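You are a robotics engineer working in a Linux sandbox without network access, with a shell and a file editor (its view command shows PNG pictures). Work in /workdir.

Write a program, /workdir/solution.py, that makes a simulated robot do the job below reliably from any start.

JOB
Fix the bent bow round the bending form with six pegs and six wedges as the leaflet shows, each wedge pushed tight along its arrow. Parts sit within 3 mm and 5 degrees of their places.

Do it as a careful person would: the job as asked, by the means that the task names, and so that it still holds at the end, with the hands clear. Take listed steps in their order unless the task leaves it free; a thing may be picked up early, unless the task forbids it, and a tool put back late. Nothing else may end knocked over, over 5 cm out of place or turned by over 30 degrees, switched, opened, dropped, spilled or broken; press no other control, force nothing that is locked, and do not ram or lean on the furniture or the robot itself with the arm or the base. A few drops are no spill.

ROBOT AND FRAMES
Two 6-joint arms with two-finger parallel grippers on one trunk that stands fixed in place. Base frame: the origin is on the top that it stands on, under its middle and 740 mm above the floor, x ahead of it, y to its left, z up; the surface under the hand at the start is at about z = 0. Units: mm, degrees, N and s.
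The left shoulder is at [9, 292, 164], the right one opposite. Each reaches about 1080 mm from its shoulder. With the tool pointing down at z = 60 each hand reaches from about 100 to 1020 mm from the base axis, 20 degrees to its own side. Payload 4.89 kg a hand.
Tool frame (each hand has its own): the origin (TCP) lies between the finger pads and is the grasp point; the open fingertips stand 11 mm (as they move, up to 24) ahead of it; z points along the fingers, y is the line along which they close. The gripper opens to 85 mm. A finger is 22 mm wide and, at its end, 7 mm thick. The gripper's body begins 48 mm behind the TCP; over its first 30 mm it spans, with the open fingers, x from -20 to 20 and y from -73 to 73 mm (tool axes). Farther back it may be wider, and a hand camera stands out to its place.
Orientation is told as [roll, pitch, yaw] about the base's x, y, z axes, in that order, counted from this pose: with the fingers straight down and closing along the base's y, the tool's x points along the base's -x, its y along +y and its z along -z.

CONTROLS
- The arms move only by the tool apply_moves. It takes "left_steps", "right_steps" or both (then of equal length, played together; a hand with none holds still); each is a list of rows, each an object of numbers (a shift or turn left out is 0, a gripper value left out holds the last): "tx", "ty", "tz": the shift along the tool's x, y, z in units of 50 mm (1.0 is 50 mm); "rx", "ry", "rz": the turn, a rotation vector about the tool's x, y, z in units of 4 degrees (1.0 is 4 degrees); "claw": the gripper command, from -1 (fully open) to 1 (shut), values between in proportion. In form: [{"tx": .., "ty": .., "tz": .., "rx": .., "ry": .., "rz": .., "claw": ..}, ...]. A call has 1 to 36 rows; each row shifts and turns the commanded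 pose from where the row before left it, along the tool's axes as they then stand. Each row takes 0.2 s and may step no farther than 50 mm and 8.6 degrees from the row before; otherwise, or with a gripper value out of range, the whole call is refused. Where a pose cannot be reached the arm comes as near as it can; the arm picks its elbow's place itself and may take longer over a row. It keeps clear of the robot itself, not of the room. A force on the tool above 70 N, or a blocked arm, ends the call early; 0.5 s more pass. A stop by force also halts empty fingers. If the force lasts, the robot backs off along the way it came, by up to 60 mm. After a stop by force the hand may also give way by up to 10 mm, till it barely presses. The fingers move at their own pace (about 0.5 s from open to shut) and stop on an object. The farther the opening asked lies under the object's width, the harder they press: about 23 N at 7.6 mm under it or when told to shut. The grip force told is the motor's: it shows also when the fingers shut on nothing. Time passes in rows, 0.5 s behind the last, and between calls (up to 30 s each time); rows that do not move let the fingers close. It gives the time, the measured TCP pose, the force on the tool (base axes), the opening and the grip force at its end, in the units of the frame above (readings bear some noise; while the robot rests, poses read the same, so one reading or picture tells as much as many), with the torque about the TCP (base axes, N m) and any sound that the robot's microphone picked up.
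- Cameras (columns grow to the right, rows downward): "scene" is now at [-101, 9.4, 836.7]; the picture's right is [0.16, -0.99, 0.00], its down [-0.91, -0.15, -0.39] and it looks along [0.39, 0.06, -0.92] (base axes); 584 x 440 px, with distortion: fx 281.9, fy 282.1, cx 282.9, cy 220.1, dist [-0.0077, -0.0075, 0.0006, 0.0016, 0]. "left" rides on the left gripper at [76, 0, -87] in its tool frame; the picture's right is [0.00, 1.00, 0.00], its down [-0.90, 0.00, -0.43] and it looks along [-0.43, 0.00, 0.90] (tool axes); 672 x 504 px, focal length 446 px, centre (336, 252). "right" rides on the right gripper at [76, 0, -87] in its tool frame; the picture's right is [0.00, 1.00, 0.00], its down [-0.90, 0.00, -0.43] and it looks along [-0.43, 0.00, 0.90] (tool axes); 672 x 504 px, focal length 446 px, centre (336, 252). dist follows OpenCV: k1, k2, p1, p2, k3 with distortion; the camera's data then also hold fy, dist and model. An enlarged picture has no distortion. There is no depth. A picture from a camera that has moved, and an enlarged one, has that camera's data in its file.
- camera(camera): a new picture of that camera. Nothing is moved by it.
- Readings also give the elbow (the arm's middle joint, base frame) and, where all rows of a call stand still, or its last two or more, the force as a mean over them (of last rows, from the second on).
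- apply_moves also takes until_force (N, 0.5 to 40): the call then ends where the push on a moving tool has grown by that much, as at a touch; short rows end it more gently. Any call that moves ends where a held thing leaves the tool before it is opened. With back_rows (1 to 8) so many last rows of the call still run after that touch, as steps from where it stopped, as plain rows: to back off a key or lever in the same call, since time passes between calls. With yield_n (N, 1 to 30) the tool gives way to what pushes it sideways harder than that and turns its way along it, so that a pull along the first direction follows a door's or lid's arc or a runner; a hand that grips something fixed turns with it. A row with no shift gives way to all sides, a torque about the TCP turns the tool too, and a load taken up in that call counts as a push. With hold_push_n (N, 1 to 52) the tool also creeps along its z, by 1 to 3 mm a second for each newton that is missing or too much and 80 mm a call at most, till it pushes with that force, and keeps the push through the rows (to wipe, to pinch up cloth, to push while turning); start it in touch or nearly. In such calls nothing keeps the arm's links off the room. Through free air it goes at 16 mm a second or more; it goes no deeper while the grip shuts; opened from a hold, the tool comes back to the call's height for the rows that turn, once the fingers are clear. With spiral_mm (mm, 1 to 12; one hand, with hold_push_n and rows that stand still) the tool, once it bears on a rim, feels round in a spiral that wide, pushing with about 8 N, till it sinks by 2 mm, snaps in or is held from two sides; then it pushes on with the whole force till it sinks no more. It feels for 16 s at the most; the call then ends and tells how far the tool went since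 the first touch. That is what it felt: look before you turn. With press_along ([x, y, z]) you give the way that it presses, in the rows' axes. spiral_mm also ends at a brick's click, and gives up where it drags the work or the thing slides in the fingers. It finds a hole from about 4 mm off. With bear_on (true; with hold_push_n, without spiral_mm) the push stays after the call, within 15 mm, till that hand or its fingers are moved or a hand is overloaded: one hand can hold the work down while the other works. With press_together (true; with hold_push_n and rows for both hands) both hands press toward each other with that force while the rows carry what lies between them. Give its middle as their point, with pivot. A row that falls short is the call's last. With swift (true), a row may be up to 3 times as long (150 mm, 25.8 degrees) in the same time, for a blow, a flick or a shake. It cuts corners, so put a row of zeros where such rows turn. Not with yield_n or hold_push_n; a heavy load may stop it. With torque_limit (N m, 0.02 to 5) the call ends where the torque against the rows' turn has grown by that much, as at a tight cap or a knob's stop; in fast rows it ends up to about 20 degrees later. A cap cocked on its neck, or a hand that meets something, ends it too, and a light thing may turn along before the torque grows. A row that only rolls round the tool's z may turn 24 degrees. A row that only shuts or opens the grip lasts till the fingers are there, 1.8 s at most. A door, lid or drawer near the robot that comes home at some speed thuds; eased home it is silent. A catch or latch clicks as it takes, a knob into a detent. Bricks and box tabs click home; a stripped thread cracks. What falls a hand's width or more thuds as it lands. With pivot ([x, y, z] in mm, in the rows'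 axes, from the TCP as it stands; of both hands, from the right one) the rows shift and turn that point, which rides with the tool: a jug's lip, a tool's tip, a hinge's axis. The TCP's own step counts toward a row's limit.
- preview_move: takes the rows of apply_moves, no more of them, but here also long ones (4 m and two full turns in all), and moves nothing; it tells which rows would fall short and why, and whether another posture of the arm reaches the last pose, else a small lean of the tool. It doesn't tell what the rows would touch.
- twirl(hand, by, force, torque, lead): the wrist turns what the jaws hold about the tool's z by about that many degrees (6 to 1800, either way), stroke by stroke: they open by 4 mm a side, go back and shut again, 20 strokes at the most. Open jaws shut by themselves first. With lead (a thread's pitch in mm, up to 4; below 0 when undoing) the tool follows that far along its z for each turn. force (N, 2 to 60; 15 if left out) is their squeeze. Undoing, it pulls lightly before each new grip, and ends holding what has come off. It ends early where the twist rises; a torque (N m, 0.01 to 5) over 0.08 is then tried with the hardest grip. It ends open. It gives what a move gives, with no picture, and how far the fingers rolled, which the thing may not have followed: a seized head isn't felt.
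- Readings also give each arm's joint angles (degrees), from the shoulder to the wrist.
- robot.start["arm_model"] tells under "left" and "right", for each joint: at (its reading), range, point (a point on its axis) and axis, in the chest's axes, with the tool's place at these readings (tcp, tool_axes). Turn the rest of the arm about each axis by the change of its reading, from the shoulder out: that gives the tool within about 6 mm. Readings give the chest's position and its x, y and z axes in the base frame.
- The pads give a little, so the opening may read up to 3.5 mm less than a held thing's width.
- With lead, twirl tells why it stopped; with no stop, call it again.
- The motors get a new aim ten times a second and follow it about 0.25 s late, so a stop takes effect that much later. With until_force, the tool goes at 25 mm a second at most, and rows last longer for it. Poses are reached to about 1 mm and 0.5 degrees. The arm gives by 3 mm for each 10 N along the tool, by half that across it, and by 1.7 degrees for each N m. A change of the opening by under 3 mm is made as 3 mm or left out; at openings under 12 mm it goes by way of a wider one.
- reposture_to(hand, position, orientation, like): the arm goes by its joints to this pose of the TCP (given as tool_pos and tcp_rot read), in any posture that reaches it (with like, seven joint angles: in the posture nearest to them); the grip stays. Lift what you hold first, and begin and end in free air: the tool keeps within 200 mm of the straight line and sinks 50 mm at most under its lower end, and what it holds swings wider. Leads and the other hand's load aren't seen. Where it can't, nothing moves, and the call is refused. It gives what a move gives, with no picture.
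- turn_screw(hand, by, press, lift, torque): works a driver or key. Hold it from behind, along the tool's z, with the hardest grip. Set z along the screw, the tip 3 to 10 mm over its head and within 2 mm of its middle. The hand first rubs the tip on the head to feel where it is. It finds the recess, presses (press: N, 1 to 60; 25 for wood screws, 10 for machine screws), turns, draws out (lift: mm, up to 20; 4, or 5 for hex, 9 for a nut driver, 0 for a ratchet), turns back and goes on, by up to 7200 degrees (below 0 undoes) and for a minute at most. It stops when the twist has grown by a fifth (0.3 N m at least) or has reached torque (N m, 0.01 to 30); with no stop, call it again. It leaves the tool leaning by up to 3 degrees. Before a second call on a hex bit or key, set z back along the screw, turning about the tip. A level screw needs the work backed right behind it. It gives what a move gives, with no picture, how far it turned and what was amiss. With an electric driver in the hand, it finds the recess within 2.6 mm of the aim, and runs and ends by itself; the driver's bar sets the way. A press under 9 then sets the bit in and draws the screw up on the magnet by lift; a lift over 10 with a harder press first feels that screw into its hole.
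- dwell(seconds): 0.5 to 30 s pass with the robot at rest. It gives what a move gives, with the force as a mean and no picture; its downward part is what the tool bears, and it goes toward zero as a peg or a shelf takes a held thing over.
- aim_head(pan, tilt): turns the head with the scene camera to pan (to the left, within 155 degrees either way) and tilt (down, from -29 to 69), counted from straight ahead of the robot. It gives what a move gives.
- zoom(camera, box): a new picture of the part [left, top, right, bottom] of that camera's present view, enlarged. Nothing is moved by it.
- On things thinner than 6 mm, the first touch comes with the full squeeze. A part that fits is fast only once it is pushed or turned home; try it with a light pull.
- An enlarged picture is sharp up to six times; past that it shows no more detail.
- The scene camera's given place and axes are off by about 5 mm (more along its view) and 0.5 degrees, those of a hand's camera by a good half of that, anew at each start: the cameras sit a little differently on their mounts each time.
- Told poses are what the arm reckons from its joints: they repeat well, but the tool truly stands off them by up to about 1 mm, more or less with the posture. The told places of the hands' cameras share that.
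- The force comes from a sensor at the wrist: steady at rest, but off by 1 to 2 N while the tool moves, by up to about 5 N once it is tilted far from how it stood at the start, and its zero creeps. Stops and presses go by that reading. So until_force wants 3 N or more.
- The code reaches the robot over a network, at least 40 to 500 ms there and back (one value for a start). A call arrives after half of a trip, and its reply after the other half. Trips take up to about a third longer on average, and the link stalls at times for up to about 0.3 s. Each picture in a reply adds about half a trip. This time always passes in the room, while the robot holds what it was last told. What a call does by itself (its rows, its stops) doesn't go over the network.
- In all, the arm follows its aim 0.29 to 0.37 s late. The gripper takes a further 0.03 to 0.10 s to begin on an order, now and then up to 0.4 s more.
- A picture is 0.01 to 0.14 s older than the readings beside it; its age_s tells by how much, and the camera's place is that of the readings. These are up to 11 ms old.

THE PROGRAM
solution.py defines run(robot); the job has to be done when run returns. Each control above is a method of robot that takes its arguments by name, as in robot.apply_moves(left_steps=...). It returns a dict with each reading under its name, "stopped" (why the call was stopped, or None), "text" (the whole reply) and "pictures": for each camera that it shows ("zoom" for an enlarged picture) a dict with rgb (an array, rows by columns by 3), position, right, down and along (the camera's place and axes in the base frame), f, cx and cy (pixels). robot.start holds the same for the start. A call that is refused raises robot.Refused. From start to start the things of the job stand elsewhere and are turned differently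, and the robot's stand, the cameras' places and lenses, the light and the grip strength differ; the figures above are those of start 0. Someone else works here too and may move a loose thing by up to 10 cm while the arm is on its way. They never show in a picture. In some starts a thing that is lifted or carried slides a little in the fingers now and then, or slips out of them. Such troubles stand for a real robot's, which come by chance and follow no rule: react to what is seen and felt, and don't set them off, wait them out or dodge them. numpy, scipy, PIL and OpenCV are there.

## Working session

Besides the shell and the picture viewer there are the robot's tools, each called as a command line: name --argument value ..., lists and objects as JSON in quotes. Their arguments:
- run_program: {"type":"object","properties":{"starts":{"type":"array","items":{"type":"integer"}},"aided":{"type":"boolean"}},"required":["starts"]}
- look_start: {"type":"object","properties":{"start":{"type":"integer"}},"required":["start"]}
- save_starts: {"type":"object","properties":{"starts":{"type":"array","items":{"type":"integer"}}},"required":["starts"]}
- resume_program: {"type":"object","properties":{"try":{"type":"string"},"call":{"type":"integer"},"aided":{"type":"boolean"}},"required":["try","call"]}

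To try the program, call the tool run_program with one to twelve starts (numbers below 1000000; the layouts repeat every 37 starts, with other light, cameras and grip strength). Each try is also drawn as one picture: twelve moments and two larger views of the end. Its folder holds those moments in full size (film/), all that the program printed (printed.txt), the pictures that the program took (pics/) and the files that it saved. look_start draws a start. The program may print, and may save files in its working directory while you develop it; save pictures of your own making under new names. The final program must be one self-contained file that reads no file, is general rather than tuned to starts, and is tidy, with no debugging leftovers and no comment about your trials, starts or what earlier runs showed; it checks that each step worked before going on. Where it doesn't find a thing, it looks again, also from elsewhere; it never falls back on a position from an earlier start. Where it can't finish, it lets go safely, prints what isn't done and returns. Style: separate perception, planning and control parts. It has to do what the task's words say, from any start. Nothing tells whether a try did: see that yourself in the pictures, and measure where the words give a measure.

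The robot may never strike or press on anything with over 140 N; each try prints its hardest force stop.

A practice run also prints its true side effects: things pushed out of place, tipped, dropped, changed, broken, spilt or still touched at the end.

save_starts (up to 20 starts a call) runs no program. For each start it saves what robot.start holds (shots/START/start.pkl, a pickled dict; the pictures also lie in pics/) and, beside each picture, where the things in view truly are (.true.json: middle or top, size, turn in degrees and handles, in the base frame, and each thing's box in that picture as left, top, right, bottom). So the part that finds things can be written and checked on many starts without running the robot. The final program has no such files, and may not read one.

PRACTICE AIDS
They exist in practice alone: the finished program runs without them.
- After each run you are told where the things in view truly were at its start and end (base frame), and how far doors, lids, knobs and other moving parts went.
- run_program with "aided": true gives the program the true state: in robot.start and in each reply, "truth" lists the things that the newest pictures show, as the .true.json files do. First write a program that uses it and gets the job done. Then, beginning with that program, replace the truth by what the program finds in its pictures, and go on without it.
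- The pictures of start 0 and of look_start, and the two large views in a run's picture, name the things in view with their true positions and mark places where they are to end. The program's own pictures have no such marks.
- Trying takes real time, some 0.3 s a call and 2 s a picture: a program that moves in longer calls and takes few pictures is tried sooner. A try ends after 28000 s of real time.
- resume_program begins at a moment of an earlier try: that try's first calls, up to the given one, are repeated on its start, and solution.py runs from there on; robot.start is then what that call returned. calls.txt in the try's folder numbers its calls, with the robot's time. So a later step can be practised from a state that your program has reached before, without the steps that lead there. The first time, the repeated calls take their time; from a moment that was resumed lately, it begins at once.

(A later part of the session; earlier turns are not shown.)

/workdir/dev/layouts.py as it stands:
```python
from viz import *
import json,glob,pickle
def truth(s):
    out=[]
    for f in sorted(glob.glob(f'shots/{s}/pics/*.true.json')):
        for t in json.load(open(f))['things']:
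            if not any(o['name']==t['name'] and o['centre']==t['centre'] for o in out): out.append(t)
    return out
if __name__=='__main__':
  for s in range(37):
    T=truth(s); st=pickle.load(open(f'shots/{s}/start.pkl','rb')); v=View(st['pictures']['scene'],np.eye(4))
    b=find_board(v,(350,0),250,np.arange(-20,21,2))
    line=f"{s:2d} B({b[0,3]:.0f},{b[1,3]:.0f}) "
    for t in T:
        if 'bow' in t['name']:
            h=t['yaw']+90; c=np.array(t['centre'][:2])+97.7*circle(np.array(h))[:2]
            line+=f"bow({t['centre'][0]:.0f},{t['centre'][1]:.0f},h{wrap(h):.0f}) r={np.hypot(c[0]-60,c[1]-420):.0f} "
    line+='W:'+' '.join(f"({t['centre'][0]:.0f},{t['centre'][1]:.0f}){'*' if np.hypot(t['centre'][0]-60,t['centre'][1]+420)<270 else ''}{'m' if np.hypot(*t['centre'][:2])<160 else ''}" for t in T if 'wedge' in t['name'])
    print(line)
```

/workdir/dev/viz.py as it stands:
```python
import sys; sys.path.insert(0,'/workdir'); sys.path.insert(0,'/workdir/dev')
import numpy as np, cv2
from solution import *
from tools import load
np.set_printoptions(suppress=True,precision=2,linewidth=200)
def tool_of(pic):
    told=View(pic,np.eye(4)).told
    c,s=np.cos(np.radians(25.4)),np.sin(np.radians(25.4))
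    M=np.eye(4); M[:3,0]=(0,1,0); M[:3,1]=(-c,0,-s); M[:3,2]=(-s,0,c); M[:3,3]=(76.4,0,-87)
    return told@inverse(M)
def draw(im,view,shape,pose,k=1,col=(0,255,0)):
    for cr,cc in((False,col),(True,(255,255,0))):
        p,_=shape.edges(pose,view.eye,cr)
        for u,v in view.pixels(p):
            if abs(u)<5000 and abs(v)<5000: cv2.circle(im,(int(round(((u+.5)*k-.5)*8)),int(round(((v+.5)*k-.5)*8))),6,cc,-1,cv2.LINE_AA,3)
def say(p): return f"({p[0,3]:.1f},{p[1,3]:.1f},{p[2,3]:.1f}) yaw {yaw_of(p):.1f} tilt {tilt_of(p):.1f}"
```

```bash
cd /workdir && cat src/40_control.py src/50_job.py
```

```text
# =============================================================================
# Control: the hands and the cameras
# =============================================================================

MOST_ROWS, ROW_SHIFT, ROW_TURN = 36, 50.0, 4.0
STILL = {"tx": 0.0}


class Link:
    """The robot with its latest readings."""

    def __init__(self, robot):
        self.robot, self.reading = robot, robot.start


class Head:
    """The scene camera."""

    def __init__(self, link):
        self.link, self.mount, self.colour = link, np.eye(4), np.zeros(3)
        self.whole = View(link.robot.start["pictures"]["scene"], self.mount)

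    def look(self, centre=None, reach=None):
        """A view of all, or of what lies within `reach` of `centre`."""
        box = np.r_[0, 0, self.whole.size - 1]
        if centre is not None:
            corners = self.whole.pixels(centre + lattice((-reach, reach), (-reach, reach), [0]))
            box = np.r_[corners.min(0), corners.max(0)].clip(0, np.tile(box[2:], 2))
        reply = self.link.robot.zoom(camera="scene", box=[int(edge) for edge in box])
        return View(reply["pictures"]["zoom"], self.mount).balance(self.colour)


class Hand:
    """One arm with its gripper and its camera."""

    def __init__(self, link, name):
        self.link, self.name = link, name
        start = link.robot.start
        self.arm = Arm(start["arm_model"][name], np.array(start["chest position"]))
        self.mount, self.colour = np.eye(4), np.zeros(3)
        self.board = None  # where this arm's own reckoning has the board
        self.load = None

    def _read(self, key):
        return self.link.reading[f"{self.name}_{key}"]

    @property
    def pose(self):
        angles = Rotation.from_euler("xyz", self._read("tcp_rot"), degrees=True)
        return shift(*self._read("tool_pos")) @ turn(*angles.as_rotvec(degrees=True)) @ FINGERS_DOWN

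    @property
    def opening(self):
        return self._read("gripper_width")

    @property
    def force(self):
        return np.array(self._read("ft_force"))

    def look(self):
        picture = self.link.robot.camera(camera=self.name)["pictures"][self.name]
        return View(picture, self.mount, self.pose, self.opening).balance(self.colour)

    def _rows(self, track):
        steps = inverse(np.concatenate([[self.pose], track[:-1]])) @ track
        return [dict(zip(("tx", "ty", "tz", "rx", "ry", "rz"),
                         np.r_[place_of(step) / ROW_SHIFT, rotation_of(step) / ROW_TURN].tolist()))
                for step in steps]

    def _play(self, rows, **options):
        """Play rows. Tells whether a touch that was asked for ended them."""
        for first in range(0, len(rows), MOST_ROWS):
            steps = {f"{self.name}_steps": rows[first:first + MOST_ROWS]}
            self.link.reading = self.link.robot.apply_moves(**steps, **options)
            stopped = self.link.reading["stopped"]
            if self.load and self.opening < 3:
                shape, self.load = self.load.shape, None
                raise Slipped(shape, place_of(self.pose))
            if stopped and "as was asked" in stopped:
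                return True
            if stopped:
                raise Trouble(f"the {self.name} hand {stopped}")
        return False

    def reaches(self, track):
        """Whether the robot finds every pose of a track in reach."""
        picked = np.unique(np.linspace(0, len(track) - 1, MOST_ROWS).round().astype(int))
        reply = self.link.robot.preview_move(**{f"{self.name}_steps": self._rows(track[picked])})
        return "fall short" not in reply["text"]

    def follow(self, stops, pace, opening=None, touch=None):
        """Go through stops at `pace` mm a row. Tells whether it ended at a touch."""
        rows = self._rows(track_through(stops, pace, 8.0)) + [STILL]
        if opening is not None:
            rows[0]["claw"] = claw_for(opening)
        return self._play(rows, **({} if touch is None else {"until_force": touch}))

    def move(self, *goals, pace=20.0, opening=None, touch=None):
        stops = [self.arm.coordinates(pose) for pose in (self.pose, *goals)]
        return self.follow(stops, pace, opening, touch)

    def move_exactly(self, goal, pace=20.0, opening=None):
        self.move(goal, pace=pace, opening=opening)
        distance, angle = difference(self.pose, goal)
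        if distance > 0.5 or angle > 0.3:
            self.move(goal)

    def press(self, force, seconds, **options):
        """Stand still and push along the fingers."""
        self._play([STILL] * round(seconds / 0.2), hold_push_n=force, **options)

    def set_opening(self, opening):
        self._play([{"claw": claw_for(opening)}, STILL])

    def release(self, opening):
        self.load = None
        self.set_opening(opening)


def claw_for(opening):
    return float(np.clip(1 - 2 * opening / FULL_OPENING, -1, 1))


# =============================================================================
# The job
# =============================================================================

ATTEMPTS = 6
TIGHT_ADVANCE = 28.2  # the play of bow and peg is used up by here
TIGHT_FORCE = 3.0


class Worker:
    """Gets about the bench, finds parts, picks them up and puts them down."""

    def __init__(self, robot):
        self.link = Link(robot)
        self.head = Head(self.link)
        self.hands = [Hand(self.link, name) for name in ("left", "right")]
        self.busy = self.hands[0]
        self.bench = None

    def other(self, hand):
        return self.hands[hand is self.hands[0]]

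    # ---- getting about

    def obstacles(self, hand):
        other = self.other(hand)
        robot = TRUNK + other.arm.as_obstacles(other.pose)
        if other.load:
            robot += other.load.shape.solids(other.pose @ other.load.pose)
        if self.bench is None:
            return robot + [Solid(shift(), oblong((350, -2000), (2000, 2000)), 0, 290)]
        return robot + self.bench.room() + self.bench.things()

    def travel(self, hand, goal, opening=None, onward=()):
        """Go by a clear route. The poses `onward` have to be in reach from there."""
        body = hand_points(max(hand.opening, opening or 0), hand.load)
        routes = clear_routes(hand.arm, hand.pose, goal, body, self.obstacles(hand))
        beyond = [hand.arm.coordinates(pose) for pose in onward]
        for stops in itertools.islice(routes, 4):
            if hand.reaches(track_through(stops + beyond, 30, 12)):
                hand.follow(stops, 30 if hand.load else 45, opening)
                return
        raise NoWay(f"the {hand.name} hand finds no clear way")

    def rest(self, hand):
        if difference(hand.pose, rest_pose(hand.arm))[0] > 10:
            self.travel(hand, rest_pose(hand.arm))

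    def make_way_for(self, hand):
        self.rest(self.other(hand))
        self.busy = hand

    def rise(self, hand, height):
        """Straight up, till the fingertips are at least so high."""
        lack = height - carry(hand.pose, (0, 0, FINGERTIP))[2]
        if lack > 1:
            hand.move(shift(z=lack) @ hand.pose)

    # ---- looking

    def get_ready(self):
        """Find the furniture and the parts, and calibrate the three cameras."""
        for hand in self.hands:
            self.rise(hand, 315)
        for hand in self.hands:
            self.rest(hand)
        whole = self.head.look()
        self.head.colour = table_colour([whole])
        board = find_board(whole, (400, 0), 300, np.arange(-30, 31, 2))
        if board is None:
            raise Trouble("the board was not found")
        bench = Bench(board, find_table(whole.balance(self.head.colour), board))
        for leaflet in find_parts(whole, bench, LEAFLET)[:1]:
            bench.note(leaflet)
        if not bench.loose:
            raise Trouble("the leaflet was not found")
        self.bench = bench
        self.survey(BLOCK, BOW, WEDGE)
        for hand in self.hands[::-1]:
            self.calibrate_hand(hand)
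        self.rest(self.busy)
        bench.set_board(self.busy.board)
        close = self.head.look(place_of(bench.board), 190)
        self.head.mount, _ = calibrate([close], bench.board, board_known=True)
        bench.forget(*bench.loose)
        self.survey(LEAFLET, BLOCK, BOW, WEDGE)

    def calibrate_hand(self, hand):
        self.make_way_for(hand)
        views = []
        for yaw, height in ((90, 200), (30, 270), (-30, 170), (-90, 230), (-170, 200)):
            yaw *= hand.arm.side
            x, y, _ = place_of(self.bench.board) - circle(yaw) * (0.15 * height + 20)
            self.travel(hand, hand_down(x, y, height, yaw), opening=0)
            views.append(hand.look())
        hand.mount, hand.board = calibrate(views, self.bench.board)
        hand.colour = table_colour(views)

    def take_stock(self, view, *shapes):
        """Enter what a view shows. Tells how many parts that is."""
        count = 0
        for shape in shapes:
            for part in find_parts(view, self.bench, shape)[:None if shape in (PEG, WEDGE) else 1]:
                self.bench.note(part)
                count += 1
                if shape is BLOCK:
                    self.bench.forget(*filter(in_block, self.bench.loose))
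                    self.bench.loose += pegs_in(view, part)
        return count

    def survey(self, *shapes):
        """Look the table over with the scene camera."""
        low, high = self.bench.table
        small = [shape for shape in shapes if shape in (PEG, WEDGE)]
        large = [shape for shape in shapes if shape not in small]
        if large:
            whole = self.head.look()
            for shape in large:
                for part in find_parts(whole, self.bench, shape)[:1]:
                    self.bench.note(part)
                    self.take_stock(self.head.look(place_of(part.pose), 260), shape)
        if small:
            for share in lattice((1 / 4, 3 / 4), (1 / 6, 1 / 2, 5 / 6), [0]):
                centre = carry(self.bench.board, np.r_[low + (high - low) * share[:2], 0])
                self.take_stock(self.head.look(centre, 235), *small)

    def look_over(self, point, heights=(230, 280)):
        """A view of a place from above by the nearer hand, or None."""
        for hand in sorted(self.hands, key=lambda each: np.linalg.norm(point - each.arm.base)
                           - 150 * (each is self.busy)):
            self.make_way_for(hand)
            for pose in overlooks(hand.arm, point, heights, self.obstacles(hand))[:3]:
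                with contextlib.suppress(NoWay):
                    self.travel(hand, pose, opening=0)
                    return hand.look()
        return None

    def look_for(self, shape, point):
        """Look for a kind of part round a place. Tells whether any is seen."""
        view = self.look_over(point)
        return view is not None and self.take_stock(view, *[BLOCK] * (shape is PEG), shape) > 0

    def search(self, shape):
        """Look everywhere: with the scene camera, then from above, spot by spot."""
        for hand in self.hands:
            self.rest(hand)
        self.survey(*[BLOCK] * (shape is PEG), shape)
        spots = self.bench.spots(200).reshape(-1, 3) + (100, 100, 0)
        for spot in sorted(spots, key=lambda spot: np.linalg.norm(spot - place_of(self.bench.board))):
            if self.bench.all_of(shape):
                return
            if self.bench.on_table(spot):
                self.look_for(shape, spot)
        raise Trouble(f"no {shape.name} was found")

    # ---- handling

    def approach(self, shape, goals):
        """Bring a hand over the part that is best to take. Returns the move."""
        if not self.bench.all_of(shape):
            self.search(shape)
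        options = moves(shape, goals, self.bench, [hand.arm for hand in self.hands], self.busy.arm)
        for move in itertools.islice(options, 25):
            hand = self.hands[move.arm is self.hands[1].arm]
            self.make_way_for(hand)
            lifted, hover = way_out(move.take)
            with contextlib.suppress(NoWay):
                self.travel(hand, hover, move.grip.opening, onward=(lifted, move.take))
                return move
        self.bench.forget(*self.bench.all_of(shape))
        raise Trouble(f"no {shape.name} can be reached")

    def confirm(self, move):
        """Look at a part from over it. Returns the move as corrected, if it still holds."""
        hand, bench, old = self.busy, self.bench, move.part
        view, others = hand.look(), bench.things(but=old)
        part, sure = refit(view, old, others, 4.0, least_seen=0.1)
        if old.shape is WEDGE or (old.shape is PEG and not in_block(old)):
            part, sure = max((part, sure), identify(view, old.shape, place_of(old.spot), others),
                             key=lambda pair: pair[1])
        bench.forget(old)
        if sure < 0.5:
            self.look_for(old.shape, place_of(old.spot))
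            return None
        bench.note(part)
        take = part.pose @ inverse(old.pose) @ move.take
        distance, angle = difference(take, move.take)
        if part.posture is not old.posture or distance > 12 or angle > 12:
            return None
        obstacles = bench.room()[1:] + bench.things(but=part)
        free = clearance(hand.arm, way_in(hand.arm, take), hand_points(move.grip.opening), obstacles)
        return move._replace(part=part, take=take) if free.min() > 0 else None

    def pick(self, move):
        hand = self.busy
        hand.move(way_out(move.take)[0])
        hand.move(move.take, pace=5, touch=6)
        if difference(hand.pose, move.take)[0] < 2.5:
            hand.set_opening(0)
        if abs(hand.opening - move.grip.width) > 4.5:
            hand.set_opening(move.grip.opening)
            raise Trouble(f"the {move.part.shape.name} was missed")
        hand.load = Load(move.part.shape, inverse(move.take) @ move.part.pose)
        self.bench.forget(move.part)
        hand.move(*way_out(hand.pose), pace=12)

    def check_load(self, hand, view, tool):
        held, support = refit_load(view, tool, *hand.load, self.bench.things())
        if support > 0.5:
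            hand.load = Load(hand.load.shape, held)
        return support > 0.5

    def put_down(self, hand, target, opening):
        give = target @ inverse(hand.load.pose)
        hand.move_exactly(shift(z=26) @ give, pace=12)
        hand.move(shift(z=-6) @ give, pace=4, touch=6)
        hand.release(opening)

    def set_aside(self, move):
        """Put the load down where it can be taken anew."""
        hand, shape = self.busy, move.part.shape
        self.travel(hand, way_out(move.target @ inverse(hand.load.pose))[1])
        if shape is not BOW:
            self.check_load(hand, hand.look(), hand.pose)
        self.put_down(hand, move.target, move.grip.opening)
        hand.move(*way_out(hand.pose), pace=12)
        self.bench.note(resting(POSTURES[shape][max(0, move.part.regrasps - 1)], move.target))

    def fetch(self, shape, goals):
        """Get a part into a hand, held so that it can go to its place. Returns the move."""
        for _ in range(12):
            if shape is BOW:
                for bow in self.bench.all_of(BOW):
                    self.look_for(BOW, place_of(bow.spot))
            move = self.confirm(self.approach(shape, goals))
            if move is not None:
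                self.pick(move)
                if move.final:
                    return move
                self.set_aside(move)
        raise Trouble(f"no {shape.name} could be taken")


class Job(Worker):
    """The leaflet's steps."""

    def on_board(self, hand, pose):
        """A pose on the bench, as one arm's own reckoning has it."""
        return hand.board @ inverse(self.bench.board) @ pose

    # ---- the bow

    def lay_bow(self):
        move = self.fetch(BOW, bow_goals(self.bench.board))
        hand, helper = self.busy, self.other(self.busy)
        target = self.on_board(hand, move.target)
        self.travel(hand, shift(z=42) @ target @ inverse(hand.load.pose))
        self.travel(helper, helper.board @ hand_down(-75, 0, 230, 0), opening=0)
        view = helper.look()
        board = board_in_view(view, helper.board)
        self.check_load(hand, view, board @ inverse(hand.board) @ hand.pose)
        self.put_down(hand, target, 24)
        self.rise(hand, 90)
        laid = inverse(hand.board) @ target
        self.bench.note(resting(BOW_FLAT, move.target))

        def pusher(reach, height):
            return hand.board @ hand_down(BOW_OUTER + 7 + reach, 0, height + FINGERTIP, 0) @ turn(
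                z=90 * np.sign(wrap(yaw_of(hand.pose @ FINGERS_DOWN))) * -1)

        start = laid[0, 3] + 5
        hand.move(pusher(start, 90), opening=0)
        if hand.move(pusher(start, 44), pace=5, touch=6):
            raise Trouble("the bow does not lie where it was put")
        hand.move(pusher(-6, 44), pace=3, touch=15)
        hand.move(pusher(15, 44), pusher(15, 110))
        fit = fit_shape(helper.look(), BOW, board @ BOW_SEAT, (3, 3, 0, 0, 0, 2),
                        others=self.bench.fixture)
        distance, angle = difference(fit.pose, board @ BOW_SEAT)
        if fit.support < 0.6 or distance > 1.8 or angle > 1.5:
            raise Trouble("the bow does not sit round the form")
        self.bench.forget(*self.bench.all_of(BOW))
        self.bench.fitted[BOW] = resting(BOW_FLAT, self.bench.board @ BOW_SEAT)

    # ---- the pegs

    def set_peg(self, station):
        move = self.fetch(PEG, peg_goals(self.bench.board, station))
        hand = self.busy
        target = self.on_board(hand, move.target)
        self.travel(hand, shift(z=75) @ target @ inverse(hand.load.pose))
        view = hand.look()
        self.check_load(hand, view, hand.pose)
        hole = find_hole(view, carry(hand.board, station.hole - (0, 0, 1)), 4)
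        if hole is not None:
            target[:2, 3] = hole[:2]
        self.insert_peg(hand, target)
        self.bench.fitted[PEG, station] = resting(PEG_UPRIGHT, self.bench.board @ station.peg)

    def insert_peg(self, hand, target):
        give = target @ inverse(hand.load.pose)
        hand.move_exactly(shift(z=HOLE_DEPTH + 4) @ give, pace=12)
        hand.move(shift(z=-4) @ give, pace=3, touch=10)
        hand.release(30)
        self.rise(hand, 85)

    # ---- the wedges

    def drive_wedge(self, station):
        move = self.fetch(WEDGE, wedge_goals(self.bench.board, station))
        hand = self.busy
        self.travel(hand, shift(z=60) @ self.on_board(hand, move.target) @ inverse(hand.load.pose))
        view = hand.look()
        board = board_in_view(view, hand.board)
        self.check_load(hand, view, hand.pose)
        path = wedge_path(station)
        self.put_down(hand, board @ station.wedge_at(*path[0]), 23)
        self.rise(hand, 68)
        self.bench.note(resting(WEDGE_UPRIGHT, move.target))
        self.push_wedge(hand, board, station, path)

    def push_wedge(self, hand, board, station, path):
        pusher = wedge_pusher(station)
        track = [board @ station.wedge_at(*state) @ pusher for state in path]
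        start = track[0] @ shift(x=-5)
        hand.move(shift(z=33) @ start, opening=0)
        if hand.move(start, pace=5, touch=6):
            raise Trouble("the wedge does not lie where it was put")
        hand.move(*track, pace=3, touch=12)
        self.bench.forget(*[part for part in self.bench.all_of(WEDGE) if apart(part.spot, start) < 60])
        way, state = (board @ station.frame)[:3, 0], path[-1]
        inward = station.side * (board @ station.frame)[:3, 1]
        for _ in range(8):
            state, support = read_wedge(hand.look(), board, station, state, self.bench.things())
            if support < 0.5:
                raise Trouble("the wedge is not at its peg")
            lack = TIGHT_ADVANCE - state.advance
            if lack < 0.3 or (-hand.force @ way > TIGHT_FORCE and lack < 2.1):
                break
            askew = np.radians(state.swing - station.drawn.swing) * WEDGE_LENGTH / 2
            step = min(lack, max(1.0, lack - 1))
            hand.move(shift(*(way * step + inward * np.clip(askew, -1, 1))) @ hand.pose, pace=1.5)
            state = state._replace(advance=state.advance + step)
        hand.move(hand.pose @ shift(x=-4), shift(z=65) @ hand.pose @ shift(x=-4), pace=12)
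        self.bench.fitted[WEDGE, station] = resting(
            WEDGE_UPRIGHT, self.bench.board @ station.wedge_at(*state))

    # ---- all of it

    def recover(self, trouble):
        """Get the hands free and clear, and find what has fallen."""
        for hand in self.hands:
            if hand.load:
                hand.release(hand.opening + 14)
            self.rise(hand, 100)
        if isinstance(trouble, Slipped):
            self.look_for(trouble.shape, trouble.place * (1, 1, 0))

    def attempt(self, name, step, *arguments):
        for _ in range(ATTEMPTS):
            try:
                step(*arguments)
                print(f"done: {name}")
                return True
            except (Trouble, self.link.robot.Refused) as trouble:
                print(f"{name}: {trouble}")
                self.recover(trouble)
        return False

    def steps(self):
        return ([("find the parts", self.get_ready), ("lay the bow", self.lay_bow)]
                + [(f"set the {each.name} peg", self.set_peg, each) for each in STATIONS]
                + [(f"drive the {each.name} wedge", self.drive_wedge, each) for each in STATIONS])


def run(robot):
    job = Job(robot)
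    steps = job.steps()
    while steps and job.attempt(*steps[0]):
        steps.pop(0)
    for hand in job.hands:
        job.rest(hand)
    for name, *_ in steps:
        print(f"NOT DONE: {name}")
```

```bash
cd /workdir && cat dev/tail.py; cat dev/t_plan.py; cat dev/plan.txt | cut -c1-250 | head -80
```

```text
# ---------------- development hooks
import pickle,sys,time,traceback,builtins
np.set_printoptions(suppress=True,precision=2,linewidth=200)
_G=globals(); LOG=open('log.txt','w'); DEV={'calls':0,'truth':[],'n':0,'t0':time.time()}
def log(*a): builtins.print(*a,file=LOG,flush=True)
def print(*a): builtins.print(*a); log('#####',*a,'| call',DEV['calls'],'real %.0f'%(time.time()-DEV['t0']))
def say(p): return f"({p[0,3]:.1f},{p[1,3]:.1f},{p[2,3]:.1f}) yaw {yaw_of(p):.1f} tilt {tilt_of(p):.1f}"
def near(name,p,r=45): return [(t['centre'],t['yaw'],t['tilt']) for t in DEV['truth'] if name in t['name'] and (name=='peg block' or 'block' not in t['name']) and np.hypot(*(np.array(t['centre'][:2])-p[:2,3]))<r]
class Spy:
    def __init__(s,r): s.r=r; s.start=r.start; s.Refused=r.Refused
    def __getattr__(s,k):
        f=getattr(s.r,k)
        def call(**o):
            DEV['calls']+=1; r=f(**o)
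            if r.get('truth'): DEV['truth']=r['truth']
            who=sys._getframe(2).f_code.co_name+'<'+sys._getframe(3).f_code.co_name+'<'+sys._getframe(4).f_code.co_name
            if k=='apply_moves':
                n='left' if 'left_steps' in o else 'right'
                extra=[f'{a}={b}' for a,b in r.items() if a not in('t','text','truth','stopped','pictures','taken') and not a.startswith(('left_','right_','chest','head','stopped in','left joints','right joints'))]
                log(f" {DEV['calls']} t{r['t']} {n[0]} {who} rows {len(o[n+'_steps'])}",r[n+'_tool_pos'],r[n+'_tcp_rot'],'F',r[n+'_ft_force'],'T',r[n+'_ft_torque'],'w',r[n+'_gripper_width'],('STOP '+r['stopped'][:130]) if r['stopped'] else '',*extra)
            elif k=='preview_move':
                if 'short' in r['text']: log(f" {DEV['calls']} preview",r['text'][:40],r['text'][r['text'].find('('):][:90])
            else: log(f" {DEV['calls']} {k} {who}",o)
            return r
        return call
def snap(view,tag,*fits):
    im=np.clip(view.tone**2-4,0,255).astype(np.uint8)
    for shape,pose in fits:
        for u,v in view.pixels(shape.edges(pose,view.eye)[0]):
            if abs(u)<5000 and abs(v)<5000: cv2.circle(im,(int(round(u*8)),int(round(v*8))),4,(0,255,0),-1,cv2.LINE_AA,3)
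    cv2.imwrite(f"v{DEV['calls']:03d}_{tag}.jpg",im[...,::-1])
def hook(name,after,owner=None):
    f=getattr(owner,name) if owner else _G[name]
    def g(*a,**k):
        r=f(*a,**k); after(r,*a,**k); return r
    setattr(owner,name,g) if owner else _G.__setitem__(name,g)
def pname(p): return [k for k,v in _G.items() if v is p][0]
def _fp(r,view,bench,shape):
    log('  find',shape.name,[(pname(p.posture),say(p.spot),near(shape.name,p.pose)) for p in r])
    if r: snap(view,shape.name[:5],*[(shape,p.pose) for p in r])
hook('find_parts',_fp)
hook('identify',lambda r,view,shape,c,*a: log('   identify',shape.name,c.round(),r[0] and (pname(r[0].posture),say(r[0].spot)),round(r[1],2)))
def _rf(r,view,part,*a,**k):
    if sys._getframe(2).f_code.co_name!='identify': log('   refit',part.shape.name,say(r[0].spot),round(r[1],2),near(part.shape.name,r[0].pose,25))
    if 'least_seen' in k: snap(view,'hover',(part.shape,r[0].pose))
hook('refit',_rf)
def _rl(r,view,tool,shape,held,others):
    d=inverse(PAD)@r[0]@inverse(held)@PAD
    log('  load',shape.name,'moved',place_of(d),rotation_of(d),round(r[1],2),say(tool@r[0]),near(shape.name,tool@r[0],25)); snap(view,'load',(shape,tool@r[0]))
hook('refit_load',_rl)
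def _rw(r,view,board,st,*a):
    p=board@st.wedge_at(*r[0]); log('  wedge',np.array(r[0]),round(r[1],2),near('wedge',p,25)); snap(view,'wedge',(WEDGE,p),(ARROW_HEAD,board@st.arrow))
hook('read_wedge',_rw)
hook('calibrate',lambda r,*a,**k: log('  CAL',place_of(r[0]),rotation_of(r[0]),say(r[1])))
hook('find_table',lambda r,*a: log('  table',r))
hook('approach',lambda r,*a: log('  MOVE',pname(r.part.posture),say(r.part.spot),'take',say(r.take@FINGERS_DOWN),'target',say(r.target),'final',r.final),Worker)
class _P(pickle.Pickler):
    def persistent_id(s,o):
        if isinstance(o,(Shape,Posture)): return pname(o)
        if isinstance(o,Station): return STATIONS.index(o)+1000
        if isinstance(o,Link): return 'link'
        if isinstance(o,type) and _G.get(o.__name__) is o: return o.__name__
class _U(pickle.Unpickler):
    def persistent_load(s,k): return s.link if k=='link' else STATIONS[k-1000] if isinstance(k,int) else _G[k]
def _save(job,name):
    st=dict(job.__dict__); st['head']=(job.head.mount,job.head.colour); st['busy']=job.hands.index(job.busy)
    part=lambda p:(p.posture,p.spot)
    st['hands']=[(h.mount,h.colour,h.board,h.load and tuple(h.load)) for h in job.hands]
    b=job.bench; st['bench']=b and (b.board,b.table,[part(p) for p in b.loose],{k:part(p) for k,p in b.fitted.items()})
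    with open(f"state_{DEV['calls']}.pkl",'wb') as f: _P(f).dump((name,st))
def load_state(robot,path,start):
    s0=pickle.load(open(f'/workdir/shots/{start%37}/start.pkl','rb'))
    robot.start=dict(robot.start,arm_model=s0['arm_model'],pictures=s0['pictures'])
    for k,v in s0.items(): robot.start.setdefault(k,v)
    job=Job(robot); u=_U(open(path,'rb')); u.link=job.link; name,st=u.load()
    job.head.mount,job.head.colour=st.pop('head'); job.busy=job.hands[st.pop('busy')]
    for h,v in zip(job.hands,st.pop('hands')): h.mount,h.colour,h.board,h.load=*v[:3],v[3] and Load(*v[3])
    b=st.pop('bench'); job.bench=Bench(*b[:2]); job.bench.loose=[Part(*p) for p in b[2]]; job.bench.fitted={k:Part(*p) for k,p in b[3].items()}
    job.__dict__.update(st); DEV['calls']=int(path.split('_')[-1][:-4])
    return job,name
hook('attempt',lambda r,job,name,*a: _save(job,name),Job)
_run=run
def main(robot): _run(robot)
def run(robot):
    try: main(Spy(robot))
    except Exception: print(traceback.format_exc())
from viz import *
from layouts import truth
import pickle,time,sys
def make(s):
    T=truth(s); st=pickle.load(open(f'shots/{s}/start.pkl','rb')); v=View(st['pictures']['scene'],np.eye(4)); v.balance(table_colour([v]))
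    b=find_board(v,(350,0),250,np.arange(-20,21,2)); bench=Bench(b,find_table(v,b))
    A=[Arm(st['arm_model'][k],np.array(st['chest position'])) for k in('left','right')]
    for t in T:
        c=t['centre']
        if 'bow' in t['name']: h=t['yaw']+90; bench.note(Part(BOW_FLAT,level(*(np.array(c)-9.5*circle(np.array(h)))[:2],0,h)))
        if 'wedge' in t['name']: bench.note(Part(WEDGE_UPRIGHT,level(c[0],c[1],0,t['yaw'])))
        if 'walnut' in t['name']: bench.note(Part(PEG_UPRIGHT,level(c[0],c[1],6,0)))
        if 'block' in t['name']: bench.note(Part(BLOCK_FLAT,level(c[0],c[1],0,t['yaw'])))
        if 'leaflet' in t['name']: bench.note(Part(LEAFLET_LEANING,level(c[0]-27,c[1],0,t['yaw']+90)))
    return bench,A,v
def route(bench,A,m):
    other=[a for a in A if a is not m.arm][0]; robot=TRUNK+other.as_obstacles(rest_pose(other))
    load=Load(m.part.shape,inverse(m.take)@m.part.pose)
    r0=next(clear_routes(m.arm,rest_pose(m.arm),way_out(m.take)[-1],hand_points(m.grip.opening),bench.room()+bench.things()+robot),None)
    r1=next(clear_routes(m.arm,way_out(m.take)[-1],way_out(m.target@inverse(load.pose))[-1],hand_points(m.grip.width,load),bench.room()+bench.things(m.part)+robot),None)
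    return ''.join('X' if r is None else str(len(r)) for r in(r0,r1))
def step(bench,A,shape,goals):
    out=''
    for k in range(3):
        m=next(moves(shape,goals,bench,A,A[1]),None)
        if m is None: return out+'NONE'+str([p.spot[:2,3].round() for p in bench.all_of(shape)]),None
        out+=('L' if m.arm.side>0 else 'R')+('' if m.final else f'r{tilt_of(m.take):.0f}')+':'+route(bench,A,m)
        bench.forget(m.part)
        if m.final: return out,m
        out+='>'; bench.note(resting(POSTURES[shape][0],m.target))
    return out+'LOOP',None
if __name__=='__main__':
  for s in map(int,sys.argv[1:]) if sys.argv[1:] else range(37):
    t=time.time(); bench,A,v=make(s); line=f'{s} {bench.table[0]}{bench.table[1]} '
    line+=step(bench,A,BOW,bow_goals(bench.board))[0]+' |'; bench.fitted['bow']=resting(BOW_FLAT,bench.board@BOW_SEAT)
    for i,st in enumerate(STATIONS):
        if i in(0,2,4): o,m=step(bench,A,PEG,peg_goals(bench.board,st)); line+=' '+o
        bench.fitted[st,PEG]=resting(PEG_UPRIGHT,bench.board@st.peg)
    bench.forget(*bench.all_of(PEG)); line+=' |'
    for st in STATIONS[:len(bench.all_of(WEDGE))]:
        o,m=step(bench,A,WEDGE,wedge_goals(bench.board,st)); line+=' '+o
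        if m is None: break
        bench.fitted[st,WEDGE]=resting(WEDGE_UPRIGHT,bench.board@st.wedge_at(*st.drawn))
    print(line,round(time.time()-t),flush=True)
0 [-400 -600][390 510] Lr0:22>L:54 | R:22 R:22 R:22 | R:52 R:52 R:24 R:22 L:42 18
1 [-410 -600][410 590] L:45 | R:22 R:22 R:22 | R:52 R:42 R:22 R:22 Rr0:52>R:52 Rr20:42>R:52 20
2 [-410 -610][400 590] L:22 | R:22 R:22 R:22 | R:52 R:42 R:22 R:22 L:42 NONE[array([213., -65.])] 12
3 [-400 -600][390 590] Lr0:25>L:22 | R:22 R:22 R:22 | R:42 R:52 R:22 R:52 R:22 13
4 [-420 -610][410 600] L:22 | R:22 R:22 R:22 | R:52 R:52 R:52 R:52 R:22 Rr20:52>L:42 16
5 [-400 -610][400 600] L:22 | R:22 R:22 R:22 | R:24 R:22 L:42 Rr20:22>R:42 NONE[array([ 251., -259.])] 13
6 [-400 -600][400 350] L:54 | R:22 R:22 R:22 | R:22 R:52 R:52 R:52 R:22 R:22 9
7 [-410 -930][410 590] L:22 | R:42 R:22 R:22 | R:42 R:52 R:52 R:22 L:42 Rr20:24>R:52 16
8 [-420 -610][390 600] R:42 | R:22 R:22 R:22 | R:22 L:42 Rr0:52>R:52 Rr20:22>R:52 Rr0:25>R:52 23
9 [-400 -600][390 600] L:22 | R:22 R:22 R:42 | R:52 R:52 R:24 L:X2 Rr0:52>L:52 Rr20:22>L:52 17
10 [-400 -600][390 600] L:22 | R:42 R:42 R:22 | R:52 R:52 R:22 R:22 Rr0:52>L:52 Rr20:52>L:52 14
11 [-400 -600][390 600] L:25 | R:22 R:22 R:22 | R:52 R:52 R:52 R:24 R:22 Rr20:52>R:52 13
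12 [-410 -610][390 600] L:45 | R:22 R:22 R:22 | Rr0:22>Rr0:52>Rr0:52>LOOP 19
13 [-410 -600][400 590] Lr0:22>L:22 | R:22 R:22 R:22 | R:52 R:52 R:22 R:22 L:X2 17
14 [-400 -600][390 590] L:22 | R:22 R:22 R:22 | R:52 R:22 R:52 R:22 R:52 R:52 12
15 [-400 -890][390 600] L:24 | R:22 R:22 R:22 | R:42 R:52 R:52 R:22 R:22 L:42 13
16 [-400 -980][490 600] L:24 | R:22 R:42 R:42 | R:52 R:52 R:52 R:22 R:22 8
17 [-420 -610][410 610] L:22 | R:22 R:22 R:22 | R:52 R:22 R:22 R:22 R:52 6
18 [-400 -730][390 530] Lr0:22>L:22 | R:22 R:22 R:22 | R:42 L:42 Rr0:52>R:52 Rr20:42>R:52 Rr20:42>R:52 21
19 [-410 -610][400 470] L:54 | R:42 R:42 R:52 | R:22 R:52 R:25 L:42 15
20 [-410 -600][400 590] L:22 | R:22 R:22 R:22 | R:52 R:52 R:52 R:22 R:22 Rr20:22>R:52 12
21 [-410 -620][400 390] L:22 | R:22 R:22 R:22 | R:52 R:52 R:22 R:24 Rr0:42>R:52 13
22 [-410 -620][400 610] L:44 | R:22 R:22 R:22 | Rr0:52>Rr0:52>Rr0:52>LOOP 16
23 [-410 -590][400 590] Lr0:22>L:54 | R:22 R:22 R:22 | R:22 R:52 R:52 L:42 Rr20:52>R:52 Rr20:22>R:52 32
24 [-410 -600][400 610] Lr0:54>L:22 | R:22 R:22 R:22 | R:22 R:52 R:52 Rr40:42>R:52 13
25 [-400 -600][390 510] L:24 | R:22 R:22 R:22 | R:52 R:42 R:22 R:22 L:42 Rr20:42>R:52 15
26 [-400 -600][390 590] L:42 | R:22 R:22 R:22 | R:42 R:22 R:22 L:X2 Rr20:22>R:52 Rr20:22>R:52 11
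27 [-400 -610][400 590] L:54 | R:52 R:52 R:42 | R:52 R:22 L:42 Rr20:22>R:52 Rr20:24>L:52 NONE[array([280., -96.])] 23
28 [-410 -850][390 450] Lr0:22>L:52 | R:22 R:22 R:22 | Rr0:52>Rr0:52>Rr0:52>LOOP 18
29 [-410 -590][400 610] L:52 | R:22 R:22 R:22 | R:52 R:22 R:22 R:22 6
30 [-400 -600][390 600] L:22 | R:22 R:22 R:22 | R:52 R:42 R:22 R:52 L:42 Rr20:42>R:52 14
31 [-400 -600][390 590] L:45 | R:22 R:22 R:22 | R:52 R:52 R:22 R:52 R:22 Rr20:22>R:52 14
32 [-390 -600][390 540] L:22 | R:22 R:22 R:22 | R:22 R:52 R:52 R:22 L:X2 Rr0:52>R:52 15
33 [-410 -610][410 440] L:22 | R:22 R:22 R:22 | R:52 R:52 R:22 R:52 Rr20:52>R:52 13
34 [-410 -600][400 590] L:22 | R:42 R:22 R:52 | R:52 R:52 R:52 L:42 Rr20:22>L:52 Rr40:52>L:52 20
35 [-410 -610][390 580] L:24 | R:22 R:22 R:22 | R:22 R:52 R:52 R:42 R:52 Rr0:52>R:52 17
36 [-410 -610][390 370] L:22 | R:22 R:22 R:22 | R:22 R:52 R:52 R:52 L:42 14
```

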